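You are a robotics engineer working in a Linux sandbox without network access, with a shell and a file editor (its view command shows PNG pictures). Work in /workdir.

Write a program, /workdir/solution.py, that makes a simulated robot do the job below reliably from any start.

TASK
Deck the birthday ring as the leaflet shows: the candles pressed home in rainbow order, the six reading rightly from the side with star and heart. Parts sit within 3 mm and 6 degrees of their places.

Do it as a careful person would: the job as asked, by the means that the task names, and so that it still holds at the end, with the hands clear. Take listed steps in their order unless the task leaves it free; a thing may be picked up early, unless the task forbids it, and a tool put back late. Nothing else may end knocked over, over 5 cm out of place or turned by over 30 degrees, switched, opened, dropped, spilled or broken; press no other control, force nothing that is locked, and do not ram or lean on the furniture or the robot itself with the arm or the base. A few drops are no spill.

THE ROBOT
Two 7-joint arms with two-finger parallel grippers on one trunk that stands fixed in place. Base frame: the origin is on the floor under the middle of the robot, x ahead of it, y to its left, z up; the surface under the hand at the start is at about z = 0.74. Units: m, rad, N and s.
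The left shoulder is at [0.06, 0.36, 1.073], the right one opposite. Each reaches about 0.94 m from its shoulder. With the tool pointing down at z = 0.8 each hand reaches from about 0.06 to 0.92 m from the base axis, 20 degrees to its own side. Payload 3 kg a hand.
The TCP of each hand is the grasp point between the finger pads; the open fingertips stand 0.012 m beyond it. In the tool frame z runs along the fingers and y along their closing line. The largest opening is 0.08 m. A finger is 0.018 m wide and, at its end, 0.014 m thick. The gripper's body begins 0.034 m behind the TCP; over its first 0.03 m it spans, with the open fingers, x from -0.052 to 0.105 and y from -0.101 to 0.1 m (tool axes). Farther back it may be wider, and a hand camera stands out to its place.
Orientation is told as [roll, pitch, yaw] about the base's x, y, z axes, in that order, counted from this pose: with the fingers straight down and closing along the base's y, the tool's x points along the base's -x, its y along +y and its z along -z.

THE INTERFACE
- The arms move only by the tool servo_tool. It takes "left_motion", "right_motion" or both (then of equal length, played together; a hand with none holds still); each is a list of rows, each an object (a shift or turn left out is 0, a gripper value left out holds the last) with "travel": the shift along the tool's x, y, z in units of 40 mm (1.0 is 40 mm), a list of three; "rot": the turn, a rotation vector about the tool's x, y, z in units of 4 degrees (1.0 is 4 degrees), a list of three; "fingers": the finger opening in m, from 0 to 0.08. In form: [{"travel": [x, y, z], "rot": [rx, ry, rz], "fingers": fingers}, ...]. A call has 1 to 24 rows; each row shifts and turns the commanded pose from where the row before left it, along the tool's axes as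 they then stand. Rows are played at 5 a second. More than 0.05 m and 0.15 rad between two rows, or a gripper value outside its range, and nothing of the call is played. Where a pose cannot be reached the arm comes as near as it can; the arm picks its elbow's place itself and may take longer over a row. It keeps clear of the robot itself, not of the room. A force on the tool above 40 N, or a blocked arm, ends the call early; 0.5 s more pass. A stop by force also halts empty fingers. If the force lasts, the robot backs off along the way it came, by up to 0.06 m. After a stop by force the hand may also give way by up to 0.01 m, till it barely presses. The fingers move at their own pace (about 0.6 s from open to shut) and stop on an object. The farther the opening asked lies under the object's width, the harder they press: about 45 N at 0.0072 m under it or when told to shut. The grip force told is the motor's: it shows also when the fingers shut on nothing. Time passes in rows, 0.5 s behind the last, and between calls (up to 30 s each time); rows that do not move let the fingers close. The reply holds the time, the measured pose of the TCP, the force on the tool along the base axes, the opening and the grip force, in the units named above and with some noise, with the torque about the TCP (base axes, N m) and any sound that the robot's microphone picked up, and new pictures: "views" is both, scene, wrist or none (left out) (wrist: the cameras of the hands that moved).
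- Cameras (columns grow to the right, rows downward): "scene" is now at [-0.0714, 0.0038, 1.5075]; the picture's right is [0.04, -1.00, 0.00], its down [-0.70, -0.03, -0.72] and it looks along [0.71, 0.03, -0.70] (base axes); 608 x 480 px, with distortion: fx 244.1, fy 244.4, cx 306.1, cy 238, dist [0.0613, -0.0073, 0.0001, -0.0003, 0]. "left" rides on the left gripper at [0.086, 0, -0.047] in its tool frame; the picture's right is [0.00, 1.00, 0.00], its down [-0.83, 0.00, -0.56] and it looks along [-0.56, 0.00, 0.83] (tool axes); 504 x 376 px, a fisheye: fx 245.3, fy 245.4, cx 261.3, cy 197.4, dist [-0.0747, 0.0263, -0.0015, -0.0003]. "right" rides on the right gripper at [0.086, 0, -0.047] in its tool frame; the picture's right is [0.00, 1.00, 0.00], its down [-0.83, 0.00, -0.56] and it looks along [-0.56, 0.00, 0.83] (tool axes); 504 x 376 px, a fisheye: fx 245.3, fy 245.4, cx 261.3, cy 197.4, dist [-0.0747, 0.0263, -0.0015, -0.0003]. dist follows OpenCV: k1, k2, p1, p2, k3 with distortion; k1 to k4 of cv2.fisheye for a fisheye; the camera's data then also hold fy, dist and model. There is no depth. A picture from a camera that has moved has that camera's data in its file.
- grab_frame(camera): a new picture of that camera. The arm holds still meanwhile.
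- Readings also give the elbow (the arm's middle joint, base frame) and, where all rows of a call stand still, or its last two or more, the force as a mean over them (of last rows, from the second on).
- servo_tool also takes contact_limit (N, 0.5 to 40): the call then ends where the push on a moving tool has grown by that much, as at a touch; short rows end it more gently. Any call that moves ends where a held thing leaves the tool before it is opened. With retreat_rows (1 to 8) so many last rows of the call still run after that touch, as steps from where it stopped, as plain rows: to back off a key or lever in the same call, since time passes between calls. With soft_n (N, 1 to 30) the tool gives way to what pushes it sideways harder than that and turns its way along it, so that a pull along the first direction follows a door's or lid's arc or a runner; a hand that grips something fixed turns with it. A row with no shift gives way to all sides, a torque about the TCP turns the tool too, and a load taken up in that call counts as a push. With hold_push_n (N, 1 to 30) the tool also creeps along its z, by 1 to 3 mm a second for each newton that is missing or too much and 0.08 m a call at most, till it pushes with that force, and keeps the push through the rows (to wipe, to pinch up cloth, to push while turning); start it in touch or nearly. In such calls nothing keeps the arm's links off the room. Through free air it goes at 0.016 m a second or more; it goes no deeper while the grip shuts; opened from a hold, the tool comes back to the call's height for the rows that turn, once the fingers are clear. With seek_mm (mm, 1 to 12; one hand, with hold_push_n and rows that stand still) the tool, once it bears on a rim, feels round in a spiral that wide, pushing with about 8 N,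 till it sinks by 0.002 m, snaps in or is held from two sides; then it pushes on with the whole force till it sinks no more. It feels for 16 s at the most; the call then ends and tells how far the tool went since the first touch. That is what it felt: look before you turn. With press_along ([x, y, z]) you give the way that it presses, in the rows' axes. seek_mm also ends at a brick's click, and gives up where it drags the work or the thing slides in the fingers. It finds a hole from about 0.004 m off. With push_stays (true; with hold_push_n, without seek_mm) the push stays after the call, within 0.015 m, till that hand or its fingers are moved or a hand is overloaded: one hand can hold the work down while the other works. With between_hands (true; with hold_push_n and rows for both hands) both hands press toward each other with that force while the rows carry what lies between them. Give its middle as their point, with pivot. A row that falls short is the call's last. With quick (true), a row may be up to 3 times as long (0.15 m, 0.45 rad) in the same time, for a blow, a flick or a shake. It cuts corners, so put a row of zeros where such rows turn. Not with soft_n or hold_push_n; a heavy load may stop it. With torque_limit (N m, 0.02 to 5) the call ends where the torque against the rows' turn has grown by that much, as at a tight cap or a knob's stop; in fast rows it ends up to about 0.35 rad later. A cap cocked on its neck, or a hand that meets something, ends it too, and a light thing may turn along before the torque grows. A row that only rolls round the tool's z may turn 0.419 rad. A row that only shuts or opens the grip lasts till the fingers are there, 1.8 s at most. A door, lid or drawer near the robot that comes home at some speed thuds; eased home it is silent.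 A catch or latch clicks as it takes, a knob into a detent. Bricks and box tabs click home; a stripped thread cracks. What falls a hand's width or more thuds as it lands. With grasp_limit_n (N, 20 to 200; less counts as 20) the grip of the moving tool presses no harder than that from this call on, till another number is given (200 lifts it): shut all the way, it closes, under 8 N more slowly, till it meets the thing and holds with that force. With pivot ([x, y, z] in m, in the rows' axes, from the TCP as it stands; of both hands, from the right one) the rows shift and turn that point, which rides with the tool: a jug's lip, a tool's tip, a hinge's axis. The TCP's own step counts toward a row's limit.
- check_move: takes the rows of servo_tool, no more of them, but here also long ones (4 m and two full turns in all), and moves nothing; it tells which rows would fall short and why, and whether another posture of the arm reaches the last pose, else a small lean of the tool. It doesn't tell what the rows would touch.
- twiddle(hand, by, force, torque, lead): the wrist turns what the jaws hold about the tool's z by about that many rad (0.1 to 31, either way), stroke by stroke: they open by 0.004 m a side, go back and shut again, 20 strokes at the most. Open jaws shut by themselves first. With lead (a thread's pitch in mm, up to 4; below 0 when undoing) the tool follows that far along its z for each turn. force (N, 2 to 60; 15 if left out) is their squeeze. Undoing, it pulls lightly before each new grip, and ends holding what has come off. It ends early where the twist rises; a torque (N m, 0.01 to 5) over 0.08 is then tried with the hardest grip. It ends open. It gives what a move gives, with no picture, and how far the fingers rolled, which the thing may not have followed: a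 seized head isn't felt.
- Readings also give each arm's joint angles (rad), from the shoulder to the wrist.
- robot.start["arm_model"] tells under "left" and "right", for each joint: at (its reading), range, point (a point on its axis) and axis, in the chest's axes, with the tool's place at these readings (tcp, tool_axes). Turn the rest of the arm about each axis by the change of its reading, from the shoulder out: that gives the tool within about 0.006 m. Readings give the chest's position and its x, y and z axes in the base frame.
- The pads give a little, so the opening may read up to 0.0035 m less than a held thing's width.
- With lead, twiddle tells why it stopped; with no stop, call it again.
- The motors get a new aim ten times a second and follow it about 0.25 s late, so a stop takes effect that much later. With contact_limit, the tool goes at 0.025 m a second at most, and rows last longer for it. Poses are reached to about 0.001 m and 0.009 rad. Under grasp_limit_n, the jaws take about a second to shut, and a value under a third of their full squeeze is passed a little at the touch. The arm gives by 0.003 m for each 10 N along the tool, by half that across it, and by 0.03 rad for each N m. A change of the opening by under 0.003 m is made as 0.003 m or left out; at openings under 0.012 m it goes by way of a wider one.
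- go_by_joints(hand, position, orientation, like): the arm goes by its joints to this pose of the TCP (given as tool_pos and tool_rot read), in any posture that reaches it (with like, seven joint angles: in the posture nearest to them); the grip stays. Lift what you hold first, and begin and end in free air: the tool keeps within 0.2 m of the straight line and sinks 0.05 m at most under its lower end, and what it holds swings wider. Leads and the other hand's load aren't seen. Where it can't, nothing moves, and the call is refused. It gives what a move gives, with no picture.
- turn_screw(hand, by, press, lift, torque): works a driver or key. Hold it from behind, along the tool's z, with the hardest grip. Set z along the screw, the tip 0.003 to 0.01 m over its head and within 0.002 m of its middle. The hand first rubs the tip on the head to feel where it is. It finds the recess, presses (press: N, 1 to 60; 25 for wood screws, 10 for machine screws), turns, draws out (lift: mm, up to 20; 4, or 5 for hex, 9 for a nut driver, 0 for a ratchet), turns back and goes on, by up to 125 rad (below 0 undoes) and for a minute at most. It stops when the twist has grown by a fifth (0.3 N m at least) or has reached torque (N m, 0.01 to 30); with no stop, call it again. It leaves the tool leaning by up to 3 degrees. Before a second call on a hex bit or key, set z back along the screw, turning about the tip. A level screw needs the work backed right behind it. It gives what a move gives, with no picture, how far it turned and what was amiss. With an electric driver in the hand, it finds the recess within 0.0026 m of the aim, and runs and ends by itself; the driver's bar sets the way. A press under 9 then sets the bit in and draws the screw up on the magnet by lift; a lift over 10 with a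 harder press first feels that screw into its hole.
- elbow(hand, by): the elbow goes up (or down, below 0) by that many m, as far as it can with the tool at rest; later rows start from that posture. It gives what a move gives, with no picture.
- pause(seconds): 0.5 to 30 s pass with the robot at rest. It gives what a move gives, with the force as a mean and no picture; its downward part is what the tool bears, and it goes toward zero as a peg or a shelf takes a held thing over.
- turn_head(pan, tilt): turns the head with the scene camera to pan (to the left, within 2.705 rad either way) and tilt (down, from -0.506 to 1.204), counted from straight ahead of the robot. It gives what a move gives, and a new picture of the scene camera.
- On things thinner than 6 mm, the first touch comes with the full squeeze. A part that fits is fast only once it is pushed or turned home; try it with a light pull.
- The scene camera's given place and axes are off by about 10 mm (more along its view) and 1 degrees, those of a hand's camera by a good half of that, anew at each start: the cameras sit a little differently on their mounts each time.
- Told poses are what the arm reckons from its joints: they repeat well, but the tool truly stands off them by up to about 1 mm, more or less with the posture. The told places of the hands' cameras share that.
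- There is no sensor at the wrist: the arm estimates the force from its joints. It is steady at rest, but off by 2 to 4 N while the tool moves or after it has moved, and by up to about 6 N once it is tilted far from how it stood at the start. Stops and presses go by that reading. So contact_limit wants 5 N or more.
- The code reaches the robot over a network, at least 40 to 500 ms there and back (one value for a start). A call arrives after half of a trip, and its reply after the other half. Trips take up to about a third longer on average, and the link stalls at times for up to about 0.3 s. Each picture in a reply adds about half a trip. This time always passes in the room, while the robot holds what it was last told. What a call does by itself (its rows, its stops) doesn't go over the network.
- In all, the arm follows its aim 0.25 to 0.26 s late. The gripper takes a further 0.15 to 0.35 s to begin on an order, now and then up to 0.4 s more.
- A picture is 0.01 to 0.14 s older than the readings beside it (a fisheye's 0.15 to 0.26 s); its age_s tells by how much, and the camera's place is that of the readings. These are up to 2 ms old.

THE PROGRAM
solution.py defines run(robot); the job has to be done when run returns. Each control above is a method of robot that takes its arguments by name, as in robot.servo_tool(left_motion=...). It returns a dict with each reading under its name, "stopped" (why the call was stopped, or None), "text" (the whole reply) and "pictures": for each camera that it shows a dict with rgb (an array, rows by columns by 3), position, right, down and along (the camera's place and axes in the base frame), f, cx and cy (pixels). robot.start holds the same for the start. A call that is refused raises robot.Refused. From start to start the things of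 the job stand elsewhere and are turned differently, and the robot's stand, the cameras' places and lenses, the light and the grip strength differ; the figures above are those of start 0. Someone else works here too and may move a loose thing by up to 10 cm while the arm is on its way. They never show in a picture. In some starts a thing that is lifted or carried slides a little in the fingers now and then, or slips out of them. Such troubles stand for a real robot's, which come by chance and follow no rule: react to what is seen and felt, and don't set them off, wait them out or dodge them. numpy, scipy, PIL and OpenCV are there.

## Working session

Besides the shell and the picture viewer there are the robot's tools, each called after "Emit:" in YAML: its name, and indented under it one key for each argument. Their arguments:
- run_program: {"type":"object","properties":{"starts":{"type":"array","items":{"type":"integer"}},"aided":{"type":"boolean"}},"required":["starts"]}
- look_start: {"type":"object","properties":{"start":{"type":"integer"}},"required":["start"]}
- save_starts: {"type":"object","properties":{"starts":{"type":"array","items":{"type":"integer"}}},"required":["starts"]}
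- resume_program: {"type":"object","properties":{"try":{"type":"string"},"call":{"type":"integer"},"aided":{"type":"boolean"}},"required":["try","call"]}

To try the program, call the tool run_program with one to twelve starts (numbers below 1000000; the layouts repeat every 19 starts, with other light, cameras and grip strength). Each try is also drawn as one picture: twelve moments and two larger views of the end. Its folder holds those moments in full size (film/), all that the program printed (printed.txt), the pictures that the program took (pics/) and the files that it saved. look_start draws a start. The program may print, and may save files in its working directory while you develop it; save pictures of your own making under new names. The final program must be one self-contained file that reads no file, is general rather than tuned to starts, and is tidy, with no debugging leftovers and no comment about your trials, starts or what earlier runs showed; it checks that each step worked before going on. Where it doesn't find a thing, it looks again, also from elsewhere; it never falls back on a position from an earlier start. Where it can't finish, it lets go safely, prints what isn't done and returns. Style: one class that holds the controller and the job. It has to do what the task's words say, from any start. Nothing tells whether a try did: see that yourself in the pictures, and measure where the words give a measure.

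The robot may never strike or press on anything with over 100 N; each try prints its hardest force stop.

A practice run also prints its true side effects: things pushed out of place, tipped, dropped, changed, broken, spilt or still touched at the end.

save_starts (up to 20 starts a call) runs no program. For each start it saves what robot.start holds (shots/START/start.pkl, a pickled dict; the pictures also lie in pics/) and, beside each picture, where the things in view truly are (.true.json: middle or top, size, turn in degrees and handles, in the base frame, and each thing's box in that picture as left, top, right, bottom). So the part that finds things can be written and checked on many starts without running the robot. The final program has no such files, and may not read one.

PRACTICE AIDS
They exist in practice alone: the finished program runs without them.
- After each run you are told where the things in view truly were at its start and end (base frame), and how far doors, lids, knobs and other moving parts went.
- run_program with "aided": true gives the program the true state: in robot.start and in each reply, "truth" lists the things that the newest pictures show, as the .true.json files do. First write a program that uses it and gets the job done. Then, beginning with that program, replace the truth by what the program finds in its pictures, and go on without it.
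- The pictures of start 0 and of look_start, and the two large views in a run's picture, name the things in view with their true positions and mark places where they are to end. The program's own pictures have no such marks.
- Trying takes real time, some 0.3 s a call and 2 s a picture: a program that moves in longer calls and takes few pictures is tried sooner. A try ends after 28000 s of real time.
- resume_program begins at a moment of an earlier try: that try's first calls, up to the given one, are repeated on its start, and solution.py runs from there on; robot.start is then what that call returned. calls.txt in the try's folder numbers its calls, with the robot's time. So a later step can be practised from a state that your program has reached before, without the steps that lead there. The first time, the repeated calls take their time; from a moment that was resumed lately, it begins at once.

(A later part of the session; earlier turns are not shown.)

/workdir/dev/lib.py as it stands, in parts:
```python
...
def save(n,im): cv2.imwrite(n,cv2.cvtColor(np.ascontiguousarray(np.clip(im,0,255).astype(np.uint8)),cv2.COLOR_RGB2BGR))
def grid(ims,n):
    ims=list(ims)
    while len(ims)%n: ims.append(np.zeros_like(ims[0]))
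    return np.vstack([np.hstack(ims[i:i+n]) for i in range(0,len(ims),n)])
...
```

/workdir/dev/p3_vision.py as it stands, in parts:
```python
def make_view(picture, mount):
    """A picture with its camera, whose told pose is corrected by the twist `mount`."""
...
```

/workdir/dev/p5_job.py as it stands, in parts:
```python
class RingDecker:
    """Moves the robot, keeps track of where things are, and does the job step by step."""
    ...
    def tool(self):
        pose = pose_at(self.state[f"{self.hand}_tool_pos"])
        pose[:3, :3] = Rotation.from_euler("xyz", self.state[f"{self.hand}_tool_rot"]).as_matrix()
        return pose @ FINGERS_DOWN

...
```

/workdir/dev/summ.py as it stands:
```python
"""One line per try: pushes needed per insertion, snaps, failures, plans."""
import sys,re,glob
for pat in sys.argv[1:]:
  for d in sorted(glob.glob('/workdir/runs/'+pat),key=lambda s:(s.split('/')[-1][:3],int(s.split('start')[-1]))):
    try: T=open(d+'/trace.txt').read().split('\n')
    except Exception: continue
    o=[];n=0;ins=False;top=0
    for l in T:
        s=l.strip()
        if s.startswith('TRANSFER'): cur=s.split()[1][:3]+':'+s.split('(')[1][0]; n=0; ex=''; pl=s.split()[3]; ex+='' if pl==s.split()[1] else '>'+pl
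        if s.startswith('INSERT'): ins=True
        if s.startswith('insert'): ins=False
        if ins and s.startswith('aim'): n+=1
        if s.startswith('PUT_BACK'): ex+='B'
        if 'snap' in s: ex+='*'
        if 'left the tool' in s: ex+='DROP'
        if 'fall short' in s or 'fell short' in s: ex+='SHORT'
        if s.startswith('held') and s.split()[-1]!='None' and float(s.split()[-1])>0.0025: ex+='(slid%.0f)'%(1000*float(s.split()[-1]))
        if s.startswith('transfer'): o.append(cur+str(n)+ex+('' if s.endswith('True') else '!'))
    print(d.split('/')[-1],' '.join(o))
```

Emit:
run_program:
  starts: [0,1,4,7,8,14]
  aided: true

```text
start 0: the program ran to its end; ended at 427 s after 236 calls; force stops 0; side effects: none; picture: runs/013_start0/film.png
truly, at the start (base frame, m): birthday ring middle [0.744, 0.133, 0.753], turned -171.0 degrees; number six middle [0.791, 0.413, 0.801], turned -3.0 degrees; wooden star middle [0.788, 0.363, 0.785], turned -3.0 degrees; wooden heart middle [0.794, 0.463, 0.783], turned -3.0 degrees; birthday candle middle [0.734, -0.168, 0.797], turned -86.0 degrees; birthday candle middle [0.677, -0.221, 0.797], turned -86.0 degrees; birthday candle middle [0.671, -0.122, 0.797], turned -86.0 degrees; birthday candle middle [0.737, -0.218, 0.797], turned -86.0 degrees; birthday candle middle [0.674, -0.172, 0.797], turned -86.0 degrees; birthday candle middle [0.731, -0.118, 0.797], turned -86.0 degrees; candle block middle [0.704, -0.17, 0.754], turned -86.0 degrees; figure holder middle [0.791, 0.413, 0.753], turned -93.0 degrees
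truly, at the end (base frame, m): birthday ring middle [0.744, 0.133, 0.753], turned -171.0 degrees; number six middle [0.76, 0.034, 0.801], turned -172.0 degrees; wooden star middle [0.762, 0.231, 0.785], turned 8.0 degrees; wooden heart middle [0.694, 0.22, 0.783], turned 9.0 degrees; birthday candle middle [0.821, 0.196, 0.798], turned -109.0 degrees; birthday candle middle [0.844, 0.132, 0.798], turned -49.0 degrees; birthday candle middle [0.819, 0.068, 0.798], turned -65.0 degrees; birthday candle middle [0.693, 0.047, 0.798], turned -108.0 degrees; birthday candle middle [0.649, 0.1, 0.798], turned -61.0 degrees; birthday candle middle [0.65, 0.168, 0.798], turned -60.0 degrees
The ring is decked.
cpu 13 s

start 1: the program ran to its end; ended at 602 s after 338 calls; force stops 0; side effects: none; picture: runs/013_start1/film.png
truly, at the start (base frame, m): birthday ring middle [0.739, 0.126, 0.753], turned -13.0 degrees; number six middle [0.737, 0.388, 0.801], turned -21.0 degrees; wooden star middle [0.719, 0.341, 0.785], turned -21.0 degrees; wooden heart middle [0.755, 0.434, 0.783], turned -21.0 degrees; birthday candle middle [0.727, -0.171, 0.797], turned -124.0 degrees; birthday candle middle [0.649, -0.178, 0.797], turned -124.0 degrees; birthday candle middle [0.705, -0.095, 0.797], turned -124.0 degrees; birthday candle middle [0.699, -0.212, 0.797], turned -124.0 degrees; birthday candle middle [0.677, -0.137, 0.797], turned -124.0 degrees; birthday candle middle [0.755, -0.129, 0.797], turned -124.0 degrees; candle block middle [0.702, -0.154, 0.754], turned -124.0 degrees; figure holder middle [0.737, 0.388, 0.753], turned -111.0 degrees
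truly, at the end (base frame, m): birthday ring middle [0.738, 0.139, 0.753], turned -14.0 degrees; number six middle [0.763, 0.236, 0.801], turned -15.0 degrees; wooden star middle [0.711, 0.335, 0.786], turned -20.0 degrees; wooden heart middle [0.748, 0.039, 0.783], turned -15.0 degrees; birthday candle middle [0.642, 0.111, 0.798], turned -108.0 degrees; birthday candle middle [0.647, 0.18, 0.798], turned -95.0 degrees; birthday candle middle [0.695, 0.229, 0.798], turned -63.0 degrees; birthday candle middle [0.82, 0.197, 0.798], turned -94.0 degrees; birthday candle middle [0.838, 0.131, 0.798], turned -78.0 degrees; birthday candle middle [0.81, 0.069, 0.798], turned -78.0 degrees
! pick heart t369
! transfer heart t369
! pick heart t404
! transfer heart t404
! pick star t449
! transfer star t449
! pick star t460
! transfer star t460
! pick star t472
! transfer star t472
! pick star t484
! transfer star t484
! pick star t496
! transfer star t496
! pick star t508
! transfer star t508
! pick star t520
! transfer star t520
! pick star t531
! transfer star t531
! pick star t543
! transfer star t543
! pick star t555
! transfer star t555
! pick star t567
! transfer star t567
! pick star t579
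! transfer star t579
! pick star t591
! transfer star t591
Stopped: too many tries at the heart and star.
Not at its place: star.
cpu 18 s

start 4: the program ran to its end; ended at 509 s after 272 calls; force stops 0; side effects: none; picture: runs/013_start4/film.png
truly, at the start (base frame, m): birthday ring middle [0.739, -0.052, 0.753], turned -169.0 degrees; number six middle [0.8, 0.221, 0.801], turned -17.0 degrees; wooden star middle [0.786, 0.173, 0.785], turned -17.0 degrees; wooden heart middle [0.815, 0.269, 0.783], turned -17.0 degrees; birthday candle middle [0.777, -0.357, 0.797], turned -110.0 degrees; birthday candle middle [0.703, -0.383, 0.797], turned -110.0 degrees; birthday candle middle [0.737, -0.289, 0.797], turned -110.0 degrees; birthday candle middle [0.759, -0.404, 0.797], turned -110.0 degrees; birthday candle middle [0.72, -0.336, 0.797], turned -110.0 degrees; birthday candle middle [0.794, -0.31, 0.797], turned -110.0 degrees; figure holder middle [0.8, 0.221, 0.753], turned -107.0 degrees; candle block middle [0.748, -0.346, 0.754], turned -110.0 degrees
truly, at the end (base frame, m): birthday ring middle [0.738, -0.052, 0.753], turned -168.0 degrees; number six middle [0.76, -0.15, 0.801], turned -167.0 degrees; wooden star middle [0.752, 0.047, 0.785], turned 14.0 degrees; wooden heart middle [0.685, 0.032, 0.783], turned 12.0 degrees; birthday candle middle [0.813, 0.015, 0.798], turned -94.0 degrees; birthday candle middle [0.838, -0.048, 0.798], turned -98.0 degrees; birthday candle middle [0.817, -0.113, 0.798], turned 37.0 degrees; birthday candle middle [0.692, -0.141, 0.798], turned -98.0 degrees; birthday candle middle [0.646, -0.09, 0.798], turned -83.0 degrees; birthday candle middle [0.643, -0.021, 0.798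], turned -83.0 degrees; card game middle [0.49, 0.8, 0.749], turned 4.0 degrees
! pick red t334
! transfer red t334
The ring is decked.
cpu 14 s

start 7: the program ran to its end; ended at 470 s after 236 calls; force stops 0; side effects: none; picture: runs/013_start7/film.png
truly, at the start (base frame, m): birthday ring middle [0.706, -0.043, 0.753], turned -74.0 degrees; number six middle [0.822, 0.25, 0.801], turned 10.0 degrees; wooden star middle [0.83, 0.201, 0.785], turned 10.0 degrees; wooden heart middle [0.813, 0.3, 0.783], turned 10.0 degrees; birthday candle middle [0.844, -0.333, 0.797], turned -78.0 degrees; birthday candle middle [0.796, -0.395, 0.797], turned -78.0 degrees; birthday candle middle [0.775, -0.297, 0.797], turned -78.0 degrees; birthday candle middle [0.855, -0.382, 0.797], turned -78.0 degrees; birthday candle middle [0.786, -0.346, 0.797], turned -78.0 degrees; birthday candle middle [0.834, -0.285, 0.797], turned -78.0 degrees; figure holder middle [0.822, 0.25, 0.753], turned -80.0 degrees
truly, at the end (base frame, m): birthday ring middle [0.706, -0.043, 0.753], turned -74.0 degrees; number six middle [0.802, -0.016, 0.801], turned -75.0 degrees; wooden star middle [0.607, -0.035, 0.785], turned -74.0 degrees; wooden heart middle [0.625, -0.101, 0.783], turned -74.0 degrees; birthday candle middle [0.635, 0.027, 0.798], turned -63.0 degrees; birthday candle middle [0.696, 0.057, 0.798], turned -78.0 degrees; birthday candle middle [0.763, 0.04, 0.798], turned -31.0 degrees; birthday candle middle [0.798, -0.084, 0.798], turned -76.0 degrees; birthday candle middle [0.75, -0.133, 0.798], turned 29.0 degrees; birthday candle middle [0.682, -0.14, 0.798], turned -15.0 degrees; card game middle [0.49, 0.85, 0.749], turned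 4.0 degrees
The ring is decked.
cpu 13 s

start 8: the program ran to its end; ended at 510 s after 252 calls; force stops 0; side effects: none; picture: runs/013_start8/film.png
truly, at the start (base frame, m): birthday ring middle [0.642, 0.122, 0.753], turned -175.0 degrees; number six middle [0.866, 0.405, 0.801], turned 32.0 degrees; wooden star middle [0.892, 0.363, 0.785], turned 32.0 degrees; wooden heart middle [0.839, 0.448, 0.783], turned 32.0 degrees; birthday candle middle [0.775, -0.123, 0.797], turned -83.0 degrees; birthday candle middle [0.722, -0.18, 0.797], turned -83.0 degrees; birthday candle middle [0.71, -0.08, 0.797], turned -83.0 degrees; birthday candle middle [0.781, -0.173, 0.797], turned -83.0 degrees; birthday candle middle [0.716, -0.13, 0.797], turned -83.0 degrees; birthday candle middle [0.77, -0.073, 0.797], turned -83.0 degrees; candle block middle [0.746, -0.126, 0.754], turned -83.0 degrees; card game middle [0.44, 1.0, 0.749], turned 4.0 degrees
truly, at the end (base frame, m): birthday ring middle [0.641, 0.121, 0.753], turned -175.0 degrees; number six middle [0.651, 0.021, 0.801], turned -175.0 degrees; wooden star middle [0.667, 0.218, 0.785], turned 5.0 degrees; wooden heart middle [0.598, 0.212, 0.783], turned 5.0 degrees; birthday candle middle [0.723, 0.179, 0.798], turned -109.0 degrees; birthday candle middle [0.741, 0.113, 0.798], turned -116.0 degrees; birthday candle middle [0.712, 0.051, 0.798], turned -49.0 degrees; birthday candle middle [0.584, 0.039, 0.798], turned -109.0 degrees; birthday candle middle [0.545, 0.095, 0.798], turned -64.0 degrees; birthday candle middle [0.551, 0.163, 0.798], turned -79.0 degrees
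! pick orange t231
! transfer orange t231
The ring is decked.
cpu 13 s

start 14: the program ran to its end; ended at 137 s after 54 calls; force stops 0; side effects: none; picture: runs/013_start14/film.png
truly, at the start (base frame, m): birthday ring middle [0.648, 0.018, 0.753], turned 159.0 degrees; number six middle [0.797, 0.318, 0.801], turned 35.0 degrees; wooden star middle [0.826, 0.277, 0.785], turned 35.0 degrees; wooden heart middle [0.769, 0.359, 0.783], turned 35.0 degrees; birthday candle middle [0.733, -0.266, 0.797], turned -96.0 degrees; birthday candle middle [0.668, -0.31, 0.797], turned -96.0 degrees; birthday candle middle [0.678, -0.21, 0.797], turned -96.0 degrees; birthday candle middle [0.728, -0.316, 0.797], turned -96.0 degrees; birthday candle middle [0.673, -0.26, 0.797], turned -96.0 degrees; birthday candle middle [0.738, -0.216, 0.797], turned -96.0 degrees; candle block middle [0.703, -0.263, 0.754], turned -96.0 degrees; card game middle [0.44, 0.9, 0.749], turned 4.0 degrees; raisin box middle [0.58, 0.92, 0.749], turned -10.0 degrees
truly, at the end (base frame, m): birthday ring middle [0.645, 0.01, 0.753], turned 161.0 degrees; number six middle [0.551, 0.121, 0.761], turned 169.0 degrees; wooden star middle [0.82, 0.274, 0.785], turned 34.0 degrees; wooden heart middle [0.766, 0.355, 0.783], turned 34.0 degrees; birthday candle middle [0.733, -0.266, 0.797], turned -96.0 degrees; birthday candle middle [0.668, -0.31, 0.797], turned -96.0 degrees; birthday candle middle [0.678, -0.21, 0.797], turned -96.0 degrees; birthday candle middle [0.728, -0.316, 0.797], turned -96.0 degrees; birthday candle middle [0.673, -0.26, 0.797], turned -96.0 degrees; birthday candle middle [0.738, -0.216, 0.797], turned -96.0 degrees
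! sits six t115
! transfer six t115
Stopped: no hand has room and reach for the six.
Not at its place: six, green, yellow, blue, orange, purple, red, heart, star.
cpu 9 s
```

```bash
cd /workdir; python3 dev/summ.py '013*'; grep -v "fit ring" runs/013_start14/trace.txt | sed -n '/^plan six/,/^FIND/p' | cut -c1-200 | head -70
```

```text
013_start0 six:l1 gre:r1* yel:l1* ora:l1* blu:r1* red:l1* pur:r1* hea:l1 sta:l1
013_start1 six:l1 gre:r1>red gre:l1* yel:l1* blu:l1* ora:l1* pur:l1* red:r1* hea:l0! hea:l0(slid9)B! hea:l1 sta:l0! sta:l0! sta:l0! sta:l0! sta:l0! sta:l0! sta:l0! sta:l0! sta:l0! sta:l0! sta:l0! sta:l0! sta:l0!
013_start4 six:l1>heart six:r1 gre:r1* yel:r1* ora:r1* blu:r1* red:r0(slid23)B! red:r1* pur:r1* hea:l1 sta:l1
013_start7 six:l1 gre:r1* yel:r1* blu:r1* ora:r1* pur:r1* red:r1* hea:l1 sta:l1
013_start8 six:l1 gre:r1* yel:r1* ora:r0DROPB! ora:r1* blu:r1* red:r1* pur:r1* sta:l1 hea:l1
013_start14 six:l1(slid4)!
plan six -> plan(left six 0.7)
TRANSFER six plan(left six 0.7)
 PICK six plan(left six 0.7)
  ~20 l <796.6 318.1 877.2 y35.6 l4.7> F[0.8, 1.2, 0.6] w0.0321 t78   
  ~1 l <796.5 318.3 877.3 y35.7 l4.7> F[1.0, 1.2, 0.8] w0.0321 t79 pic12  
    fit six <796.4 318.2 750.2 y34.8 l0.0> met 0.67
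  locate six (np.False_,) True <796.4 318.2 750.2 y34.8 l0.0>
  ~11 l <796.5 318.6 826.3 y34.7 l5.1> F[1.1, 1.2, 0.3] w0.0321 t82 {'contact_limit': 8}  
  ~3 l <796.5 318.5 826.3 y34.6 l5.3> F[0.7, 1.6, 0.2] w0.0075 t84   
  ~1 l <796.5 318.5 826.3 y34.6 l5.3> F[0.7, 1.7, 0.3] w0.0075 t85 pic13  
    fit six <796.9 318.7 750.0 y34.7 l0.4> met 0.89
  ~12 l <796.4 317.8 959.8 y34.6 l5.3> F[0.1, -0.6, 0.3] w0.0081 t89   
  ~1 l <796.3 317.8 959.6 y34.7 l5.3> F[0.5, -0.3, 0.6] w0.0081 t90 pic14  
    fit six <795.9 319.0 883.2 y34.7 l0.5> met 0.67
    fit six <792.8 317.1 883.3 y34.1 l2.7> met 0.77
  held <-10.3 -1.2 75.7 y0.6 l8.0> moved 0.003938
 pick six -> True
 APPROACH six plan(left six 0.7)
  ~20 l <612.7 -73.9 961.9 y158.9 l8.1> F[0.7, 0.1, 0.6] w0.0078 t95   
  ~1 l <611.7 -73.9 961.7 y159.3 l8.1> F[1.1, 0.2, 0.4] w0.0078 t96 pic15  
    fit six <610.9 -74.4 885.6 y158.2 l0.4> met 0.66
    fit six <610.3 -74.3 886.4 y157.3 l0.6> met 0.73
  held <-10.1 -0.6 75.4 y1.2 l7.7> moved 0.0006826
  aim six -> <612.3 -75.1 847.5 y160.1 l7.7>
  ~3 l <613.1 -75.4 878.6 y159.8 l7.7> F[1.3, 1.5, 0.7] w0.0078 t98   
  ~7 l <612.6 -74.8 846.8 y160.3 l7.8> F[0.3, 1.4, -0.2] w0.0078 t100 {'contact_limit': 8}  
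 approach six -> True
 INSERT six plan(left six 0.7)
  ~1 l <612.6 -74.8 846.9 y160.3 l7.8> F[0.3, 1.4, -0.4] w0.0078 t102 pic16  
    fit six <611.9 -75.0 770.8 y158.8 l0.2> met 0.74
  held <-9.7 -0.6 75.5 y1.5 l7.6> moved 0.0003937
  aim six -> <612.5 -75.1 845.1 y160.4 l7.6>
  ~1 l <612.3 -74.5 844.5 y160.3 l7.8> F[0.1, 1.1, -0.7] w0.0078 t103   
  ~1 l <612.1 -75.5 845.8 y160.3 l7.3> F[0.6, 0.6, -0.9] w0.0078 t104   
  ~1 l <612.7 -75.5 844.4 y160.7 l7.8> F[0.5, 0.7, -0.2] w0.0078 t105   
  ~1 l <612.5 -74.5 846.0 y160.6 l7.1> F[0.2, -0.2, 0.0] w0.0078 t106   
  ~12 l <611.8 -75.1 826.6 y160.6 l7.4> F[-0.5, -0.6, 0.7] w0.0078 t110 {'contact_limit': 8} stopped in row 12 (left hand): the force on the tool changed by as much as was asked; the commanded pose no
 insert six -> True
 ~3 l <613.0 -72.7 826.5 y160.6 l7.4> F[0.9, 2.4, 1.5] w0.0312 t112   
 ~4 l <611.8 -74.0 877.0 y160.6 l7.3> F[0.6, 0.1, -0.1] w0.0318 t114   
 ~1 l <611.8 -73.9 876.7 y160.6 l7.4> F[0.5, 0.1, 0.0] w0.0318 t115 pic17  
   fit six <612.1 -84.3 750.2 y161.1 l0.1> met 0.00
 sits six -> False
transfer six -> False
FIND [six] [[0.612, -0.074, 0.877],[0.612, -0.084, 0.75]]
plan six -> plan(  inf)
~14 r <361.8 -560.5 1058.9 y163.0 l0.2> F[0.0, 0.4, -1.2] w0.0801 t137   
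```

View /workdir/runs/013_start14/film.png

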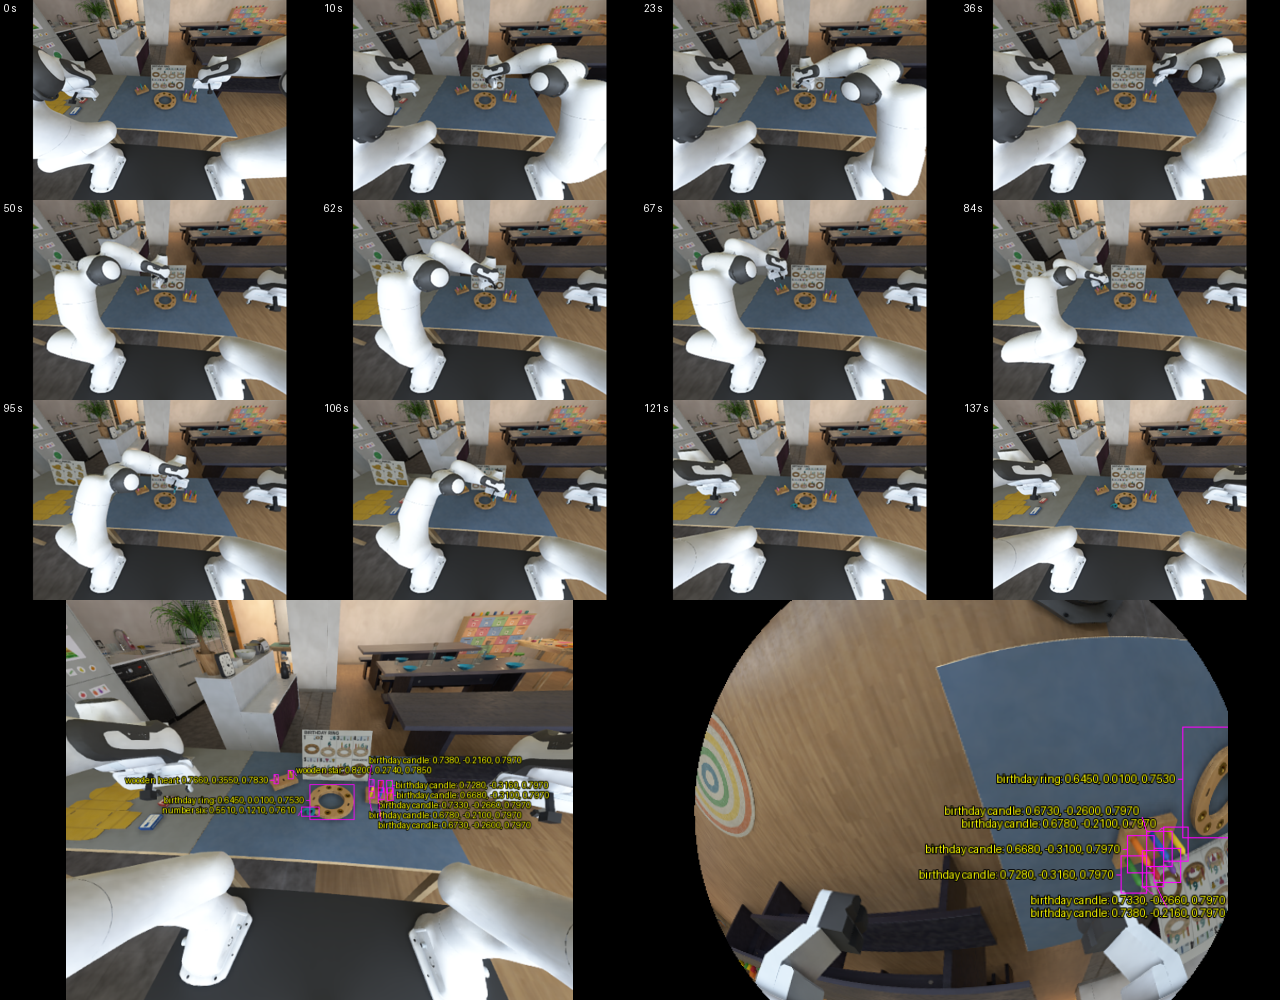

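```bash
cd /workdir && cat > dev/show.py <<'E'
"""show.py try n1 n2 ...: hand pictures with the believed poses, and the truth near the hand."""
exec(open('/workdir/dev/lib.py').read())
L=pickle.load(open(f'runs/{sys.argv[1]}/log.pkl','rb')); ims=[]
for n in map(int,sys.argv[2:]):
    e=L[n]; v=make_view(e['reply']['pictures'][e['hand']],np.zeros(6) if e['mount'] is None else e['mount'])
    ims.append(v.rgb)
    d=RingDecker(SimpleNamespace(start=e['reply'])); d.hand=e['hand']
    print(n,'t%.0f'%e['reply']['clock'],[(t['name'][-6:],t['centre'],t['yaw'],t['tilt']) for t in e['reply'].get('truth',[]) if np.linalg.norm(np.array(t['centre'])-d.tool[:3,3])<0.17 and (t['name'][-6:]!='candle' or t['tilt']>3)])
save('v/a.png',grid(ims,min(3,len(ims))))
E
python3 dev/show.py 013_start14 12 13 14 15 16 17; grep "fit ring" runs/013_start14/trace.txt | sed -n 11,20p; python3 - <<'E'
import pickle
L=pickle.load(open('/workdir/runs/013_start14/log.pkl','rb')); print(L[17]['reply']['text'][:900]); print(L[17]['leaflet'][:2,3])
E
```

```text
12 t79 [('er six', [0.797, 0.318, 0.801], 35.0, 0), ('n star', [0.826, 0.277, 0.785], 35.0, 0), (' heart', [0.769, 0.359, 0.783], 35.0, 0), ('holder', [0.797, 0.318, 0.753], -55.0, 0)]
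13 t85 [('er six', [0.797, 0.318, 0.801], 35.0, 1), ('n star', [0.826, 0.277, 0.785], 35.0, 0), (' heart', [0.769, 0.359, 0.783], 35.0, 0), ('holder', [0.797, 0.318, 0.753], -55.0, 0)]
14 t90 [('er six', [0.795, 0.317, 0.934], 35.0, 3)]
15 t96 [('er six', [0.611, -0.074, 0.937], 159.0, 0)]
16 t102 [('y ring', [0.648, 0.018, 0.753], 159.0, 0), ('er six', [0.612, -0.074, 0.822], 160.0, 1)]
17 t115 [('y ring', [0.645, 0.01, 0.753], 161.0, 0), ('er six', [0.608, -0.085, 0.852], 160.0, 1)]
    fit ring <648.1 17.9 766.5 y158.9 l0.0> met 0.92
    fit ring <648.1 17.9 766.4 y158.9 l0.2> met 0.86
   fit ring <644.5 10.3 766.5 y161.1 l0.1> met 0.88
clock: 114.8
left_tool_pos: [0.6118, -0.0739, 0.8767]
left_tool_rot: [0.0, 0.129, -0.339]
left_wrist_force: [0.5, 0.1, 0.0]
left_mean force: [0.49, 0.22, -0.03]
left_wrist_torque: [-0.1, 0.09, -0.05]
left_width: 0.0318
left_gripper_force: 0.1
left_joint angles: [0.428, 0.787, 0.305, 1.415, -0.197, 1.096, 0.422]
left_elbow: [0.3039, 0.2219, 1.2399]
right_tool_pos: [0.362, -0.5607, 1.06]
right_tool_rot: [0.001, -0.003, -0.299]
right_wrist_force: [-1.4, 0.9, -1.4]
right_mean force: [-1.39, 1.02, -1.37]
right_wrist_torque: [-0.01, -0.05, 0.07]
right_width: 0.0801
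right_gripper_force: 0.0
right_joint angles: [-0.218, -0.604, -0.347, 2.649, -0.218, 1.077, -0.106]
right_elbow: [-0.059, -0.3618, 1.3772]
left joints allow a turn about the tool's z of: [4.363, -1.92]
chest position: [-0.0001, 0.0001, 1.0729]
chest axes: [[1.0, 0.0, 0.0], [0.0, 1.0, 0.0], [0.0, 0.0, 1.0]]
head pan, tilt: [0.07, 0.8
[ 0.839 -0.007]
```

View /workdir/v/a.png

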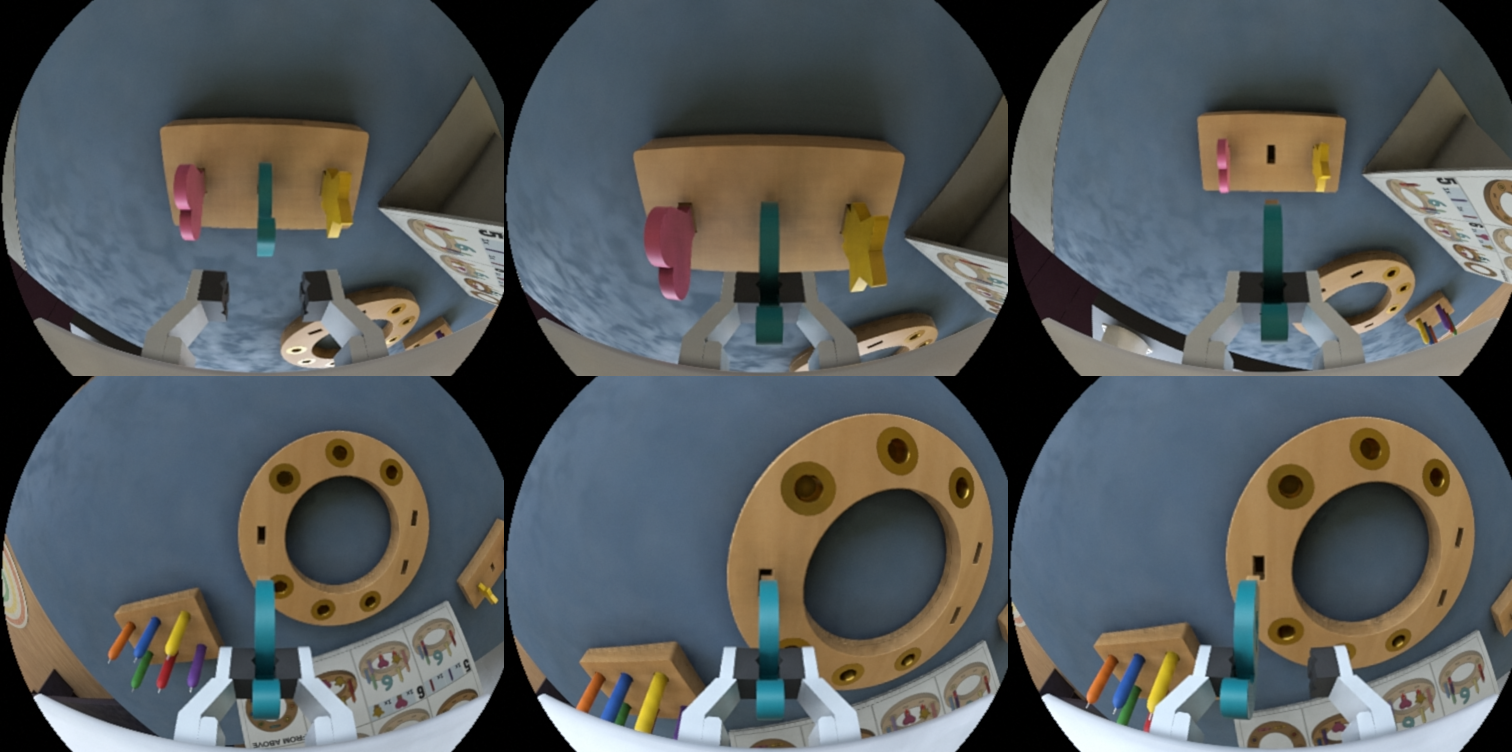

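```bash
cd /workdir && grep -E "^ *(fit ring|TRANSFER)" runs/013_start1/trace.txt | awk '/TRANSFER/{printf "\n%s %s: ",$2,$3;next}{printf "%s %s %s| ",$3,$4,$6}' | cut -c1-200 | sed -n 2,12p; echo; sed -n '/^TRANSFER heart/,$p' runs/013_start1/trace.txt | grep -v "fit ring" | cut -c1-170 | awk '/^FIND/{s=1} /^TRANSFER/{s=0;n++} n<6&&n!=3&&!s' | head -90
```

```text
six plan(left: <739.4 124.3 y-12.5| <738.2 124.9 y-13.0| <738.1 137.2 y-14.2| 
green plan(right: <738.8 137.2 y-14.2| <738.7 138.1 y-14.1| <738.5 137.8 y-14.1| 
green plan(left: <738.4 137.3 y-14.2| <738.3 137.3 y-14.1| <738.0 137.3 y-14.3| 
yellow plan(left: <738.0 137.3 y-14.3| <738.2 137.5 y-14.3| <737.7 137.8 y-14.3| 
blue plan(left: <737.7 137.4 y-14.2| <737.8 137.7 y-14.2| <737.9 137.7 y-14.2| 
orange plan(left: <737.9 137.5 y-14.3| <737.8 137.5 y-14.2| <737.8 137.6 y-14.3| 
purple plan(left: <737.6 137.9 y-14.2| <737.4 137.8 y-14.3| <737.6 137.8 y-14.3| 
red plan(right: <738.8 137.6 y-14.3| <738.5 138.2 y-14.3| <738.5 138.0 y-14.3| 
heart plan(left: 
heart plan(left: 
heart plan(left: <738.0 137.5 y-14.2| <738.1 137.6 y-14.2| <737.9 137.7 y-14.2| 

TRANSFER heart plan(left heart 0.2)
 PICK heart plan(left heart 0.2)
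  ~22 r <360.7 -560.2 1060.4 y163.1 l0.2> F[3.0, 1.2, 1.4] w0.0800 t364   
  ~14 l <754.6 433.3 876.2 y159.3 l4.9> F[2.2, -0.9, 0.9] w0.0320 t368   
  ~1 l <754.3 433.6 876.1 y159.3 l4.9> F[2.6, -2.0, 1.1] w0.0320 t369 pic60  
    fit heart <746.2 430.8 750.1 y158.8 l0.1> met 0.61
  locate heart (np.False_,) True <746.2 430.8 750.1 y158.8 l0.1>
 pick heart -> False
transfer heart -> False
TRANSFER heart plan(left heart 0.2)
 PICK heart plan(left heart 0.2)
  ~7 l <745.9 432.2 877.4 y161.5 l4.9> F[1.9, 0.1, 2.7] w0.0324 t379   
  ~1 l <745.9 432.1 877.3 y161.5 l4.9> F[1.5, -0.9, 2.1] w0.0324 t380 pic63  
    fit heart <746.3 430.8 750.1 y-20.5 l0.0> met 0.64
  locate heart (np.False_,) True <746.3 430.8 750.1 y-20.5 l0.0>
  ~1 l <747.0 431.3 876.3 y159.5 l5.0> F[1.3, -2.3, 1.6] w0.0324 t381   
  ~1 l <746.0 431.1 877.5 y159.5 l4.9> F[2.2, -1.8, 0.1] w0.0324 t382   
  ~1 l <746.0 430.1 876.4 y159.5 l5.0> F[1.2, -1.6, 1.9] w0.0324 t382   
  ~1 l <746.8 431.1 876.5 y159.5 l5.0> F[0.9, -0.3, 1.6] w0.0324 t383   
  ~14 l <745.8 431.8 808.2 y159.5 l5.1> F[0.9, -2.7, 3.5] w0.0324 t387 {'contact_limit': 8}  
  ~1 l <746.1 430.8 807.2 y159.5 l4.9> F[1.8, -1.9, 2.0] w0.0324 t388   
  ~3 l <746.1 430.6 807.8 y159.5 l4.9> F[1.4, -2.1, 4.2] w0.0078 t389   
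  ~1 l <746.1 430.6 807.8 y159.5 l4.9> F[1.3, -2.4, 4.4] w0.0078 t390 pic64  
    fit heart <746.3 430.1 750.3 y159.9 l0.5> met 0.90
  ~13 l <746.6 431.5 959.4 y159.5 l4.8> F[0.7, -2.7, 1.7] w0.0074 t393   
  ~1 l <746.6 431.4 959.6 y159.5 l4.9> F[0.5, -2.8, 1.6] w0.0074 t394 pic65  
    fit heart <747.5 431.5 902.1 y160.3 l0.9> met 0.57
    fit heart <747.8 430.3 893.6 y159.4 l1.4> met 0.89
  held <4.1 -0.9 65.9 y0.2 l3.5> moved 0.008632
  PUT_BACK heart <746.3 430.1 750.3 y159.9 l0.5> 0.032
   ~5 l <746.8 430.5 840.8 y160.0 l3.6> F[-0.1, -2.2, 0.4] w0.0074 t396   
   ~1 l <745.7 430.5 837.7 y160.3 l3.4> F[1.2, 0.6, 1.7] w0.0074 t396   
   ~1 l <746.6 430.5 838.6 y160.3 l3.4> F[1.1, -1.4, 0.6] w0.0074 t397   
   ~13 l <747.2 430.2 816.5 y160.3 l3.5> F[-0.1, -1.5, 4.7] w0.0074 t400 {'contact_limit': 8}  
   ~3 l <747.3 430.0 815.4 y160.3 l3.5> F[0.4, -2.3, 2.4] w0.0324 t402   
   ~5 l <746.9 430.1 876.3 y160.3 l3.5> F[2.3, -1.4, 0.8] w0.0324 t404   
  put_back heart -> None
 pick heart -> False
transfer heart -> False
TRANSFER star plan(left star 0.5)
 PICK star plan(left star 0.5)
  ~14 l <718.8 340.3 876.8 y158.6 l5.3> F[2.0, -0.7, 0.4] w0.0320 t448   
  ~1 l <718.9 340.3 876.0 y158.6 l5.3> F[1.0, -0.7, 0.7] w0.0320 t449 pic74  
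    fit star <710.2 331.8 750.4 y159.7 l0.1> met 0.33
  locate star (np.False_,) True <710.2 331.8 750.4 y159.7 l0.1>
 pick star -> False
transfer star -> False
TRANSFER star plan(left star 1.1)
 PICK star plan(left star 1.1)
  ~9 l <711.0 332.7 878.4 y159.7 l15.0> F[1.2, -0.8, 1.2] w0.0324 t460   
  ~1 l <710.9 332.3 878.6 y159.6 l15.0> F[2.0, -0.8, 2.1] w0.0324 t460 pic77  
    fit star <709.5 330.4 750.5 y155.4 l0.1> met 0.30
  locate star (np.False_,) False <710.4 332.7 750.3 y159.5 l0.2>
 pick star -> False
transfer star -> False
```

```bash
cd /workdir && sed -n '/^TRANSFER six/,/^transfer six/p' runs/013_start1/trace.txt | grep -v "fit ring" | cut -c1-140 | sed -n '7,16p;30,50p'; python3 dev/show.py 013_start1 13 14 17 74 75 77; grep -h -A1 "^ insert six" runs/01[0-3]*/trace.txt | grep "~" | cut -c1-100; grep -h -m1 "held" runs/01[0-3]*/trace.txt
```

```text
  ~1 l <736.3 387.9 877.1 y160.5 l5.2> F[1.4, -1.6, 1.1] w0.0320 t70   
  ~1 l <735.5 386.8 877.2 y160.0 l5.2> F[0.9, -0.9, 0.0] w0.0320 t71   
  ~11 l <736.1 387.0 826.5 y160.3 l4.8> F[2.2, -0.9, 2.0] w0.0320 t73 {'contact_limit': 8}  
  ~3 l <736.1 387.0 826.4 y160.3 l4.8> F[2.1, -1.0, 1.8] w0.0074 t75   
  ~1 l <736.1 387.0 826.4 y160.3 l4.8> F[2.1, -1.2, 1.7] w0.0074 t76 pic13  
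    fit six <736.6 387.8 751.1 y-18.2 l1.3> met 0.84
  ~12 l <735.1 387.0 960.0 y160.3 l4.8> F[1.3, -0.1, -0.2] w0.0078 t79   
  ~1 l <735.1 387.2 960.1 y160.3 l4.8> F[1.4, -0.4, -0.4] w0.0078 t80 pic14  
    fit six <734.7 388.4 884.8 y-17.9 l1.0> met 0.83
    fit six <732.8 389.1 884.0 y-17.9 l2.1> met 0.87
  ~1 l <762.5 222.5 845.9 y165.9 l5.0> F[2.1, -1.5, 1.4] w0.0078 t86 pic16  
    fit six <760.1 222.6 770.5 y-12.6 l0.5> met 0.90
  held <8.9 0.4 74.9 y178.4 l5.5> moved 0.0008908
  aim six -> <762.6 222.2 844.1 y165.4 l5.5>
  ~1 l <762.7 221.4 844.5 y165.4 l5.4> F[1.5, -0.8, 0.5] w0.0078 t87   
  ~1 l <762.4 223.0 844.0 y165.4 l5.4> F[2.8, -1.0, 0.5] w0.0078 t88   
  ~1 l <762.4 221.9 844.1 y165.4 l5.4> F[1.9, -0.3, -0.3] w0.0078 t88   
  ~12 l <763.3 222.6 826.5 y165.5 l5.7> F[2.0, -0.5, 1.6] w0.0078 t92 {'contact_limit': 8} stopped in row 12 (left hand): the force on the t
 insert six -> True
 ~3 l <762.0 219.5 826.5 y165.5 l6.0> F[1.1, -3.0, 2.2] w0.0312 t95   
 ~4 l <761.8 221.1 877.4 y165.2 l5.8> F[2.6, -2.2, 1.4] w0.0316 t96   
 ~1 l <762.3 221.7 877.8 y165.2 l5.7> F[2.4, -1.6, 0.7] w0.0316 t97 pic17  
   fit six <763.1 235.4 751.5 y-14.5 l1.6> met 0.64
 sits six -> True
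transfer six -> True
13 t76 [('er six', [0.737, 0.387, 0.801], -19.0, 1), ('n star', [0.719, 0.341, 0.785], -21.0, 0), (' heart', [0.755, 0.434, 0.783], -21.0, 0), ('holder', [0.737, 0.388, 0.753], -111.0, 0)]
14 t80 [('er six', [0.734, 0.388, 0.935], -20.0, 4)]
17 t97 [('y ring', [0.739, 0.138, 0.753], -14.0, 0), ('er six', [0.763, 0.235, 0.801], -15.0, 0), ('n star', [0.714, 0.343, 0.785], -20.0, 0)]
74 t449 [('er six', [0.763, 0.236, 0.801], -15.0, 0), ('n star', [0.711, 0.335, 0.786], -20.0, 5), ('holder', [0.729, 0.384, 0.753], -110.0, 0)]
75 t453 []
77 t460 [('er six', [0.763, 0.236, 0.801], -15.0, 0), ('n star', [0.711, 0.335, 0.786], -20.0, 5), ('holder', [0.729, 0.384, 0.753], -110.0, 0)]
 ~3 l <659.2 87.7 826.5 y82.6 l4.0> F[0.6, 0.7, -0.2] w0.0319 t92   
 ~3 l <534.4 74.3 826.6 y90.1 l4.7> F[0.4, -0.1, 1.0] w0.0319 t98   
 ~3 l <574.1 58.3 826.2 y92.4 l4.8> F[-0.2, 1.5, 0.3] w0.0320 t106   
 ~3 l <760.3 33.6 827.3 y8.2 l0.4> F[-0.4, 1.9, -0.2] w0.0320 t95   
 ~3 l <762.0 219.5 826.5 y165.5 l6.0> F[1.1, -3.0, 2.2] w0.0312 t95   
 ~3 l <613.0 -72.7 826.5 y160.6 l7.4> F[0.9, 2.4, 1.5] w0.0312 t112   
 ~3 l <686.6 34.0 826.3 y-167.4 l4.7> F[-0.9, -1.9, 2.5] w0.0320 t99   
 ~3 r <761.1 -149.8 826.3 y-167.3 l5.4> F[0.0, 0.1, -1.3] w0.0320 t146   
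 ~3 l <802.2 -15.5 826.3 y105.3 l20.4> F[0.1, 0.7, -1.6] w0.0319 t106   
 ~3 l <652.0 22.9 826.5 y-175.2 l14.2> F[0.3, 2.3, -0.2] w0.0321 t116   
  held <5.6 -0.3 75.7 y-179.2 l4.6> moved 0.0005345
  held <-4.9 -0.6 76.2 y0.6 l4.7> moved 0.001064
  held <-5.3 -0.1 75.8 y-1.1 l5.2> moved 0.0009413
  held <-0.0 2.4 76.0 y179.7 l0.5> moved 0.0002556
  held <7.1 0.5 75.0 y178.3 l5.0> moved 0.001023
  held <-10.3 -1.2 75.7 y0.6 l8.0> moved 0.003938
  held <7.5 -0.7 75.1 y-179.2 l4.9> moved 0.0003993
  held <25.9 0.4 70.4 y179.5 l20.0> moved 0.0003265
  held <-18.7 -0.9 73.8 y-1.1 l14.8> moved 0.000569
```

View /workdir/v/a.png

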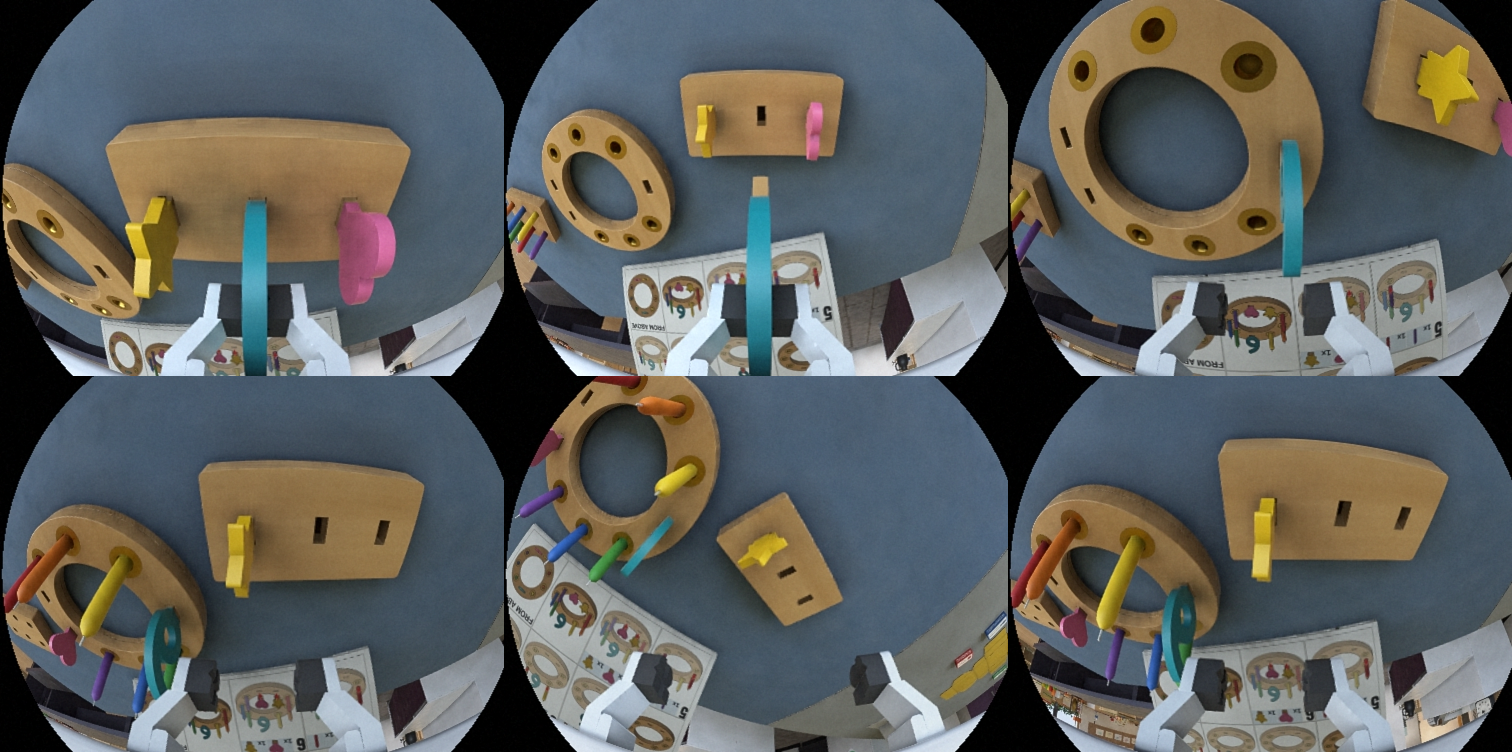

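```bash
cd /workdir && cat > /tmp/b.py <<'E'
exec(open('/workdir/dev/lib.py').read())
L=pickle.load(open('runs/013_start1/log.pkl','rb')); L2=pickle.load(open('runs/013_start14/log.pkl','rb'))
ims=[]
for e,x0,y0 in ((L[75],100,255),(L[75],310,255),(L2[17],190,250)):
    im=e['reply']['pictures'][e['hand']]['rgb'][y0:y0+100,x0:x0+100].astype(np.float32)
    ims.append(cv2.resize(255*(im/255)**0.55,(450,450),interpolation=cv2.INTER_CUBIC))
save('v/a.png',grid(ims,3))
E
python3 /tmp/b.py
```

```text
(no output)
```

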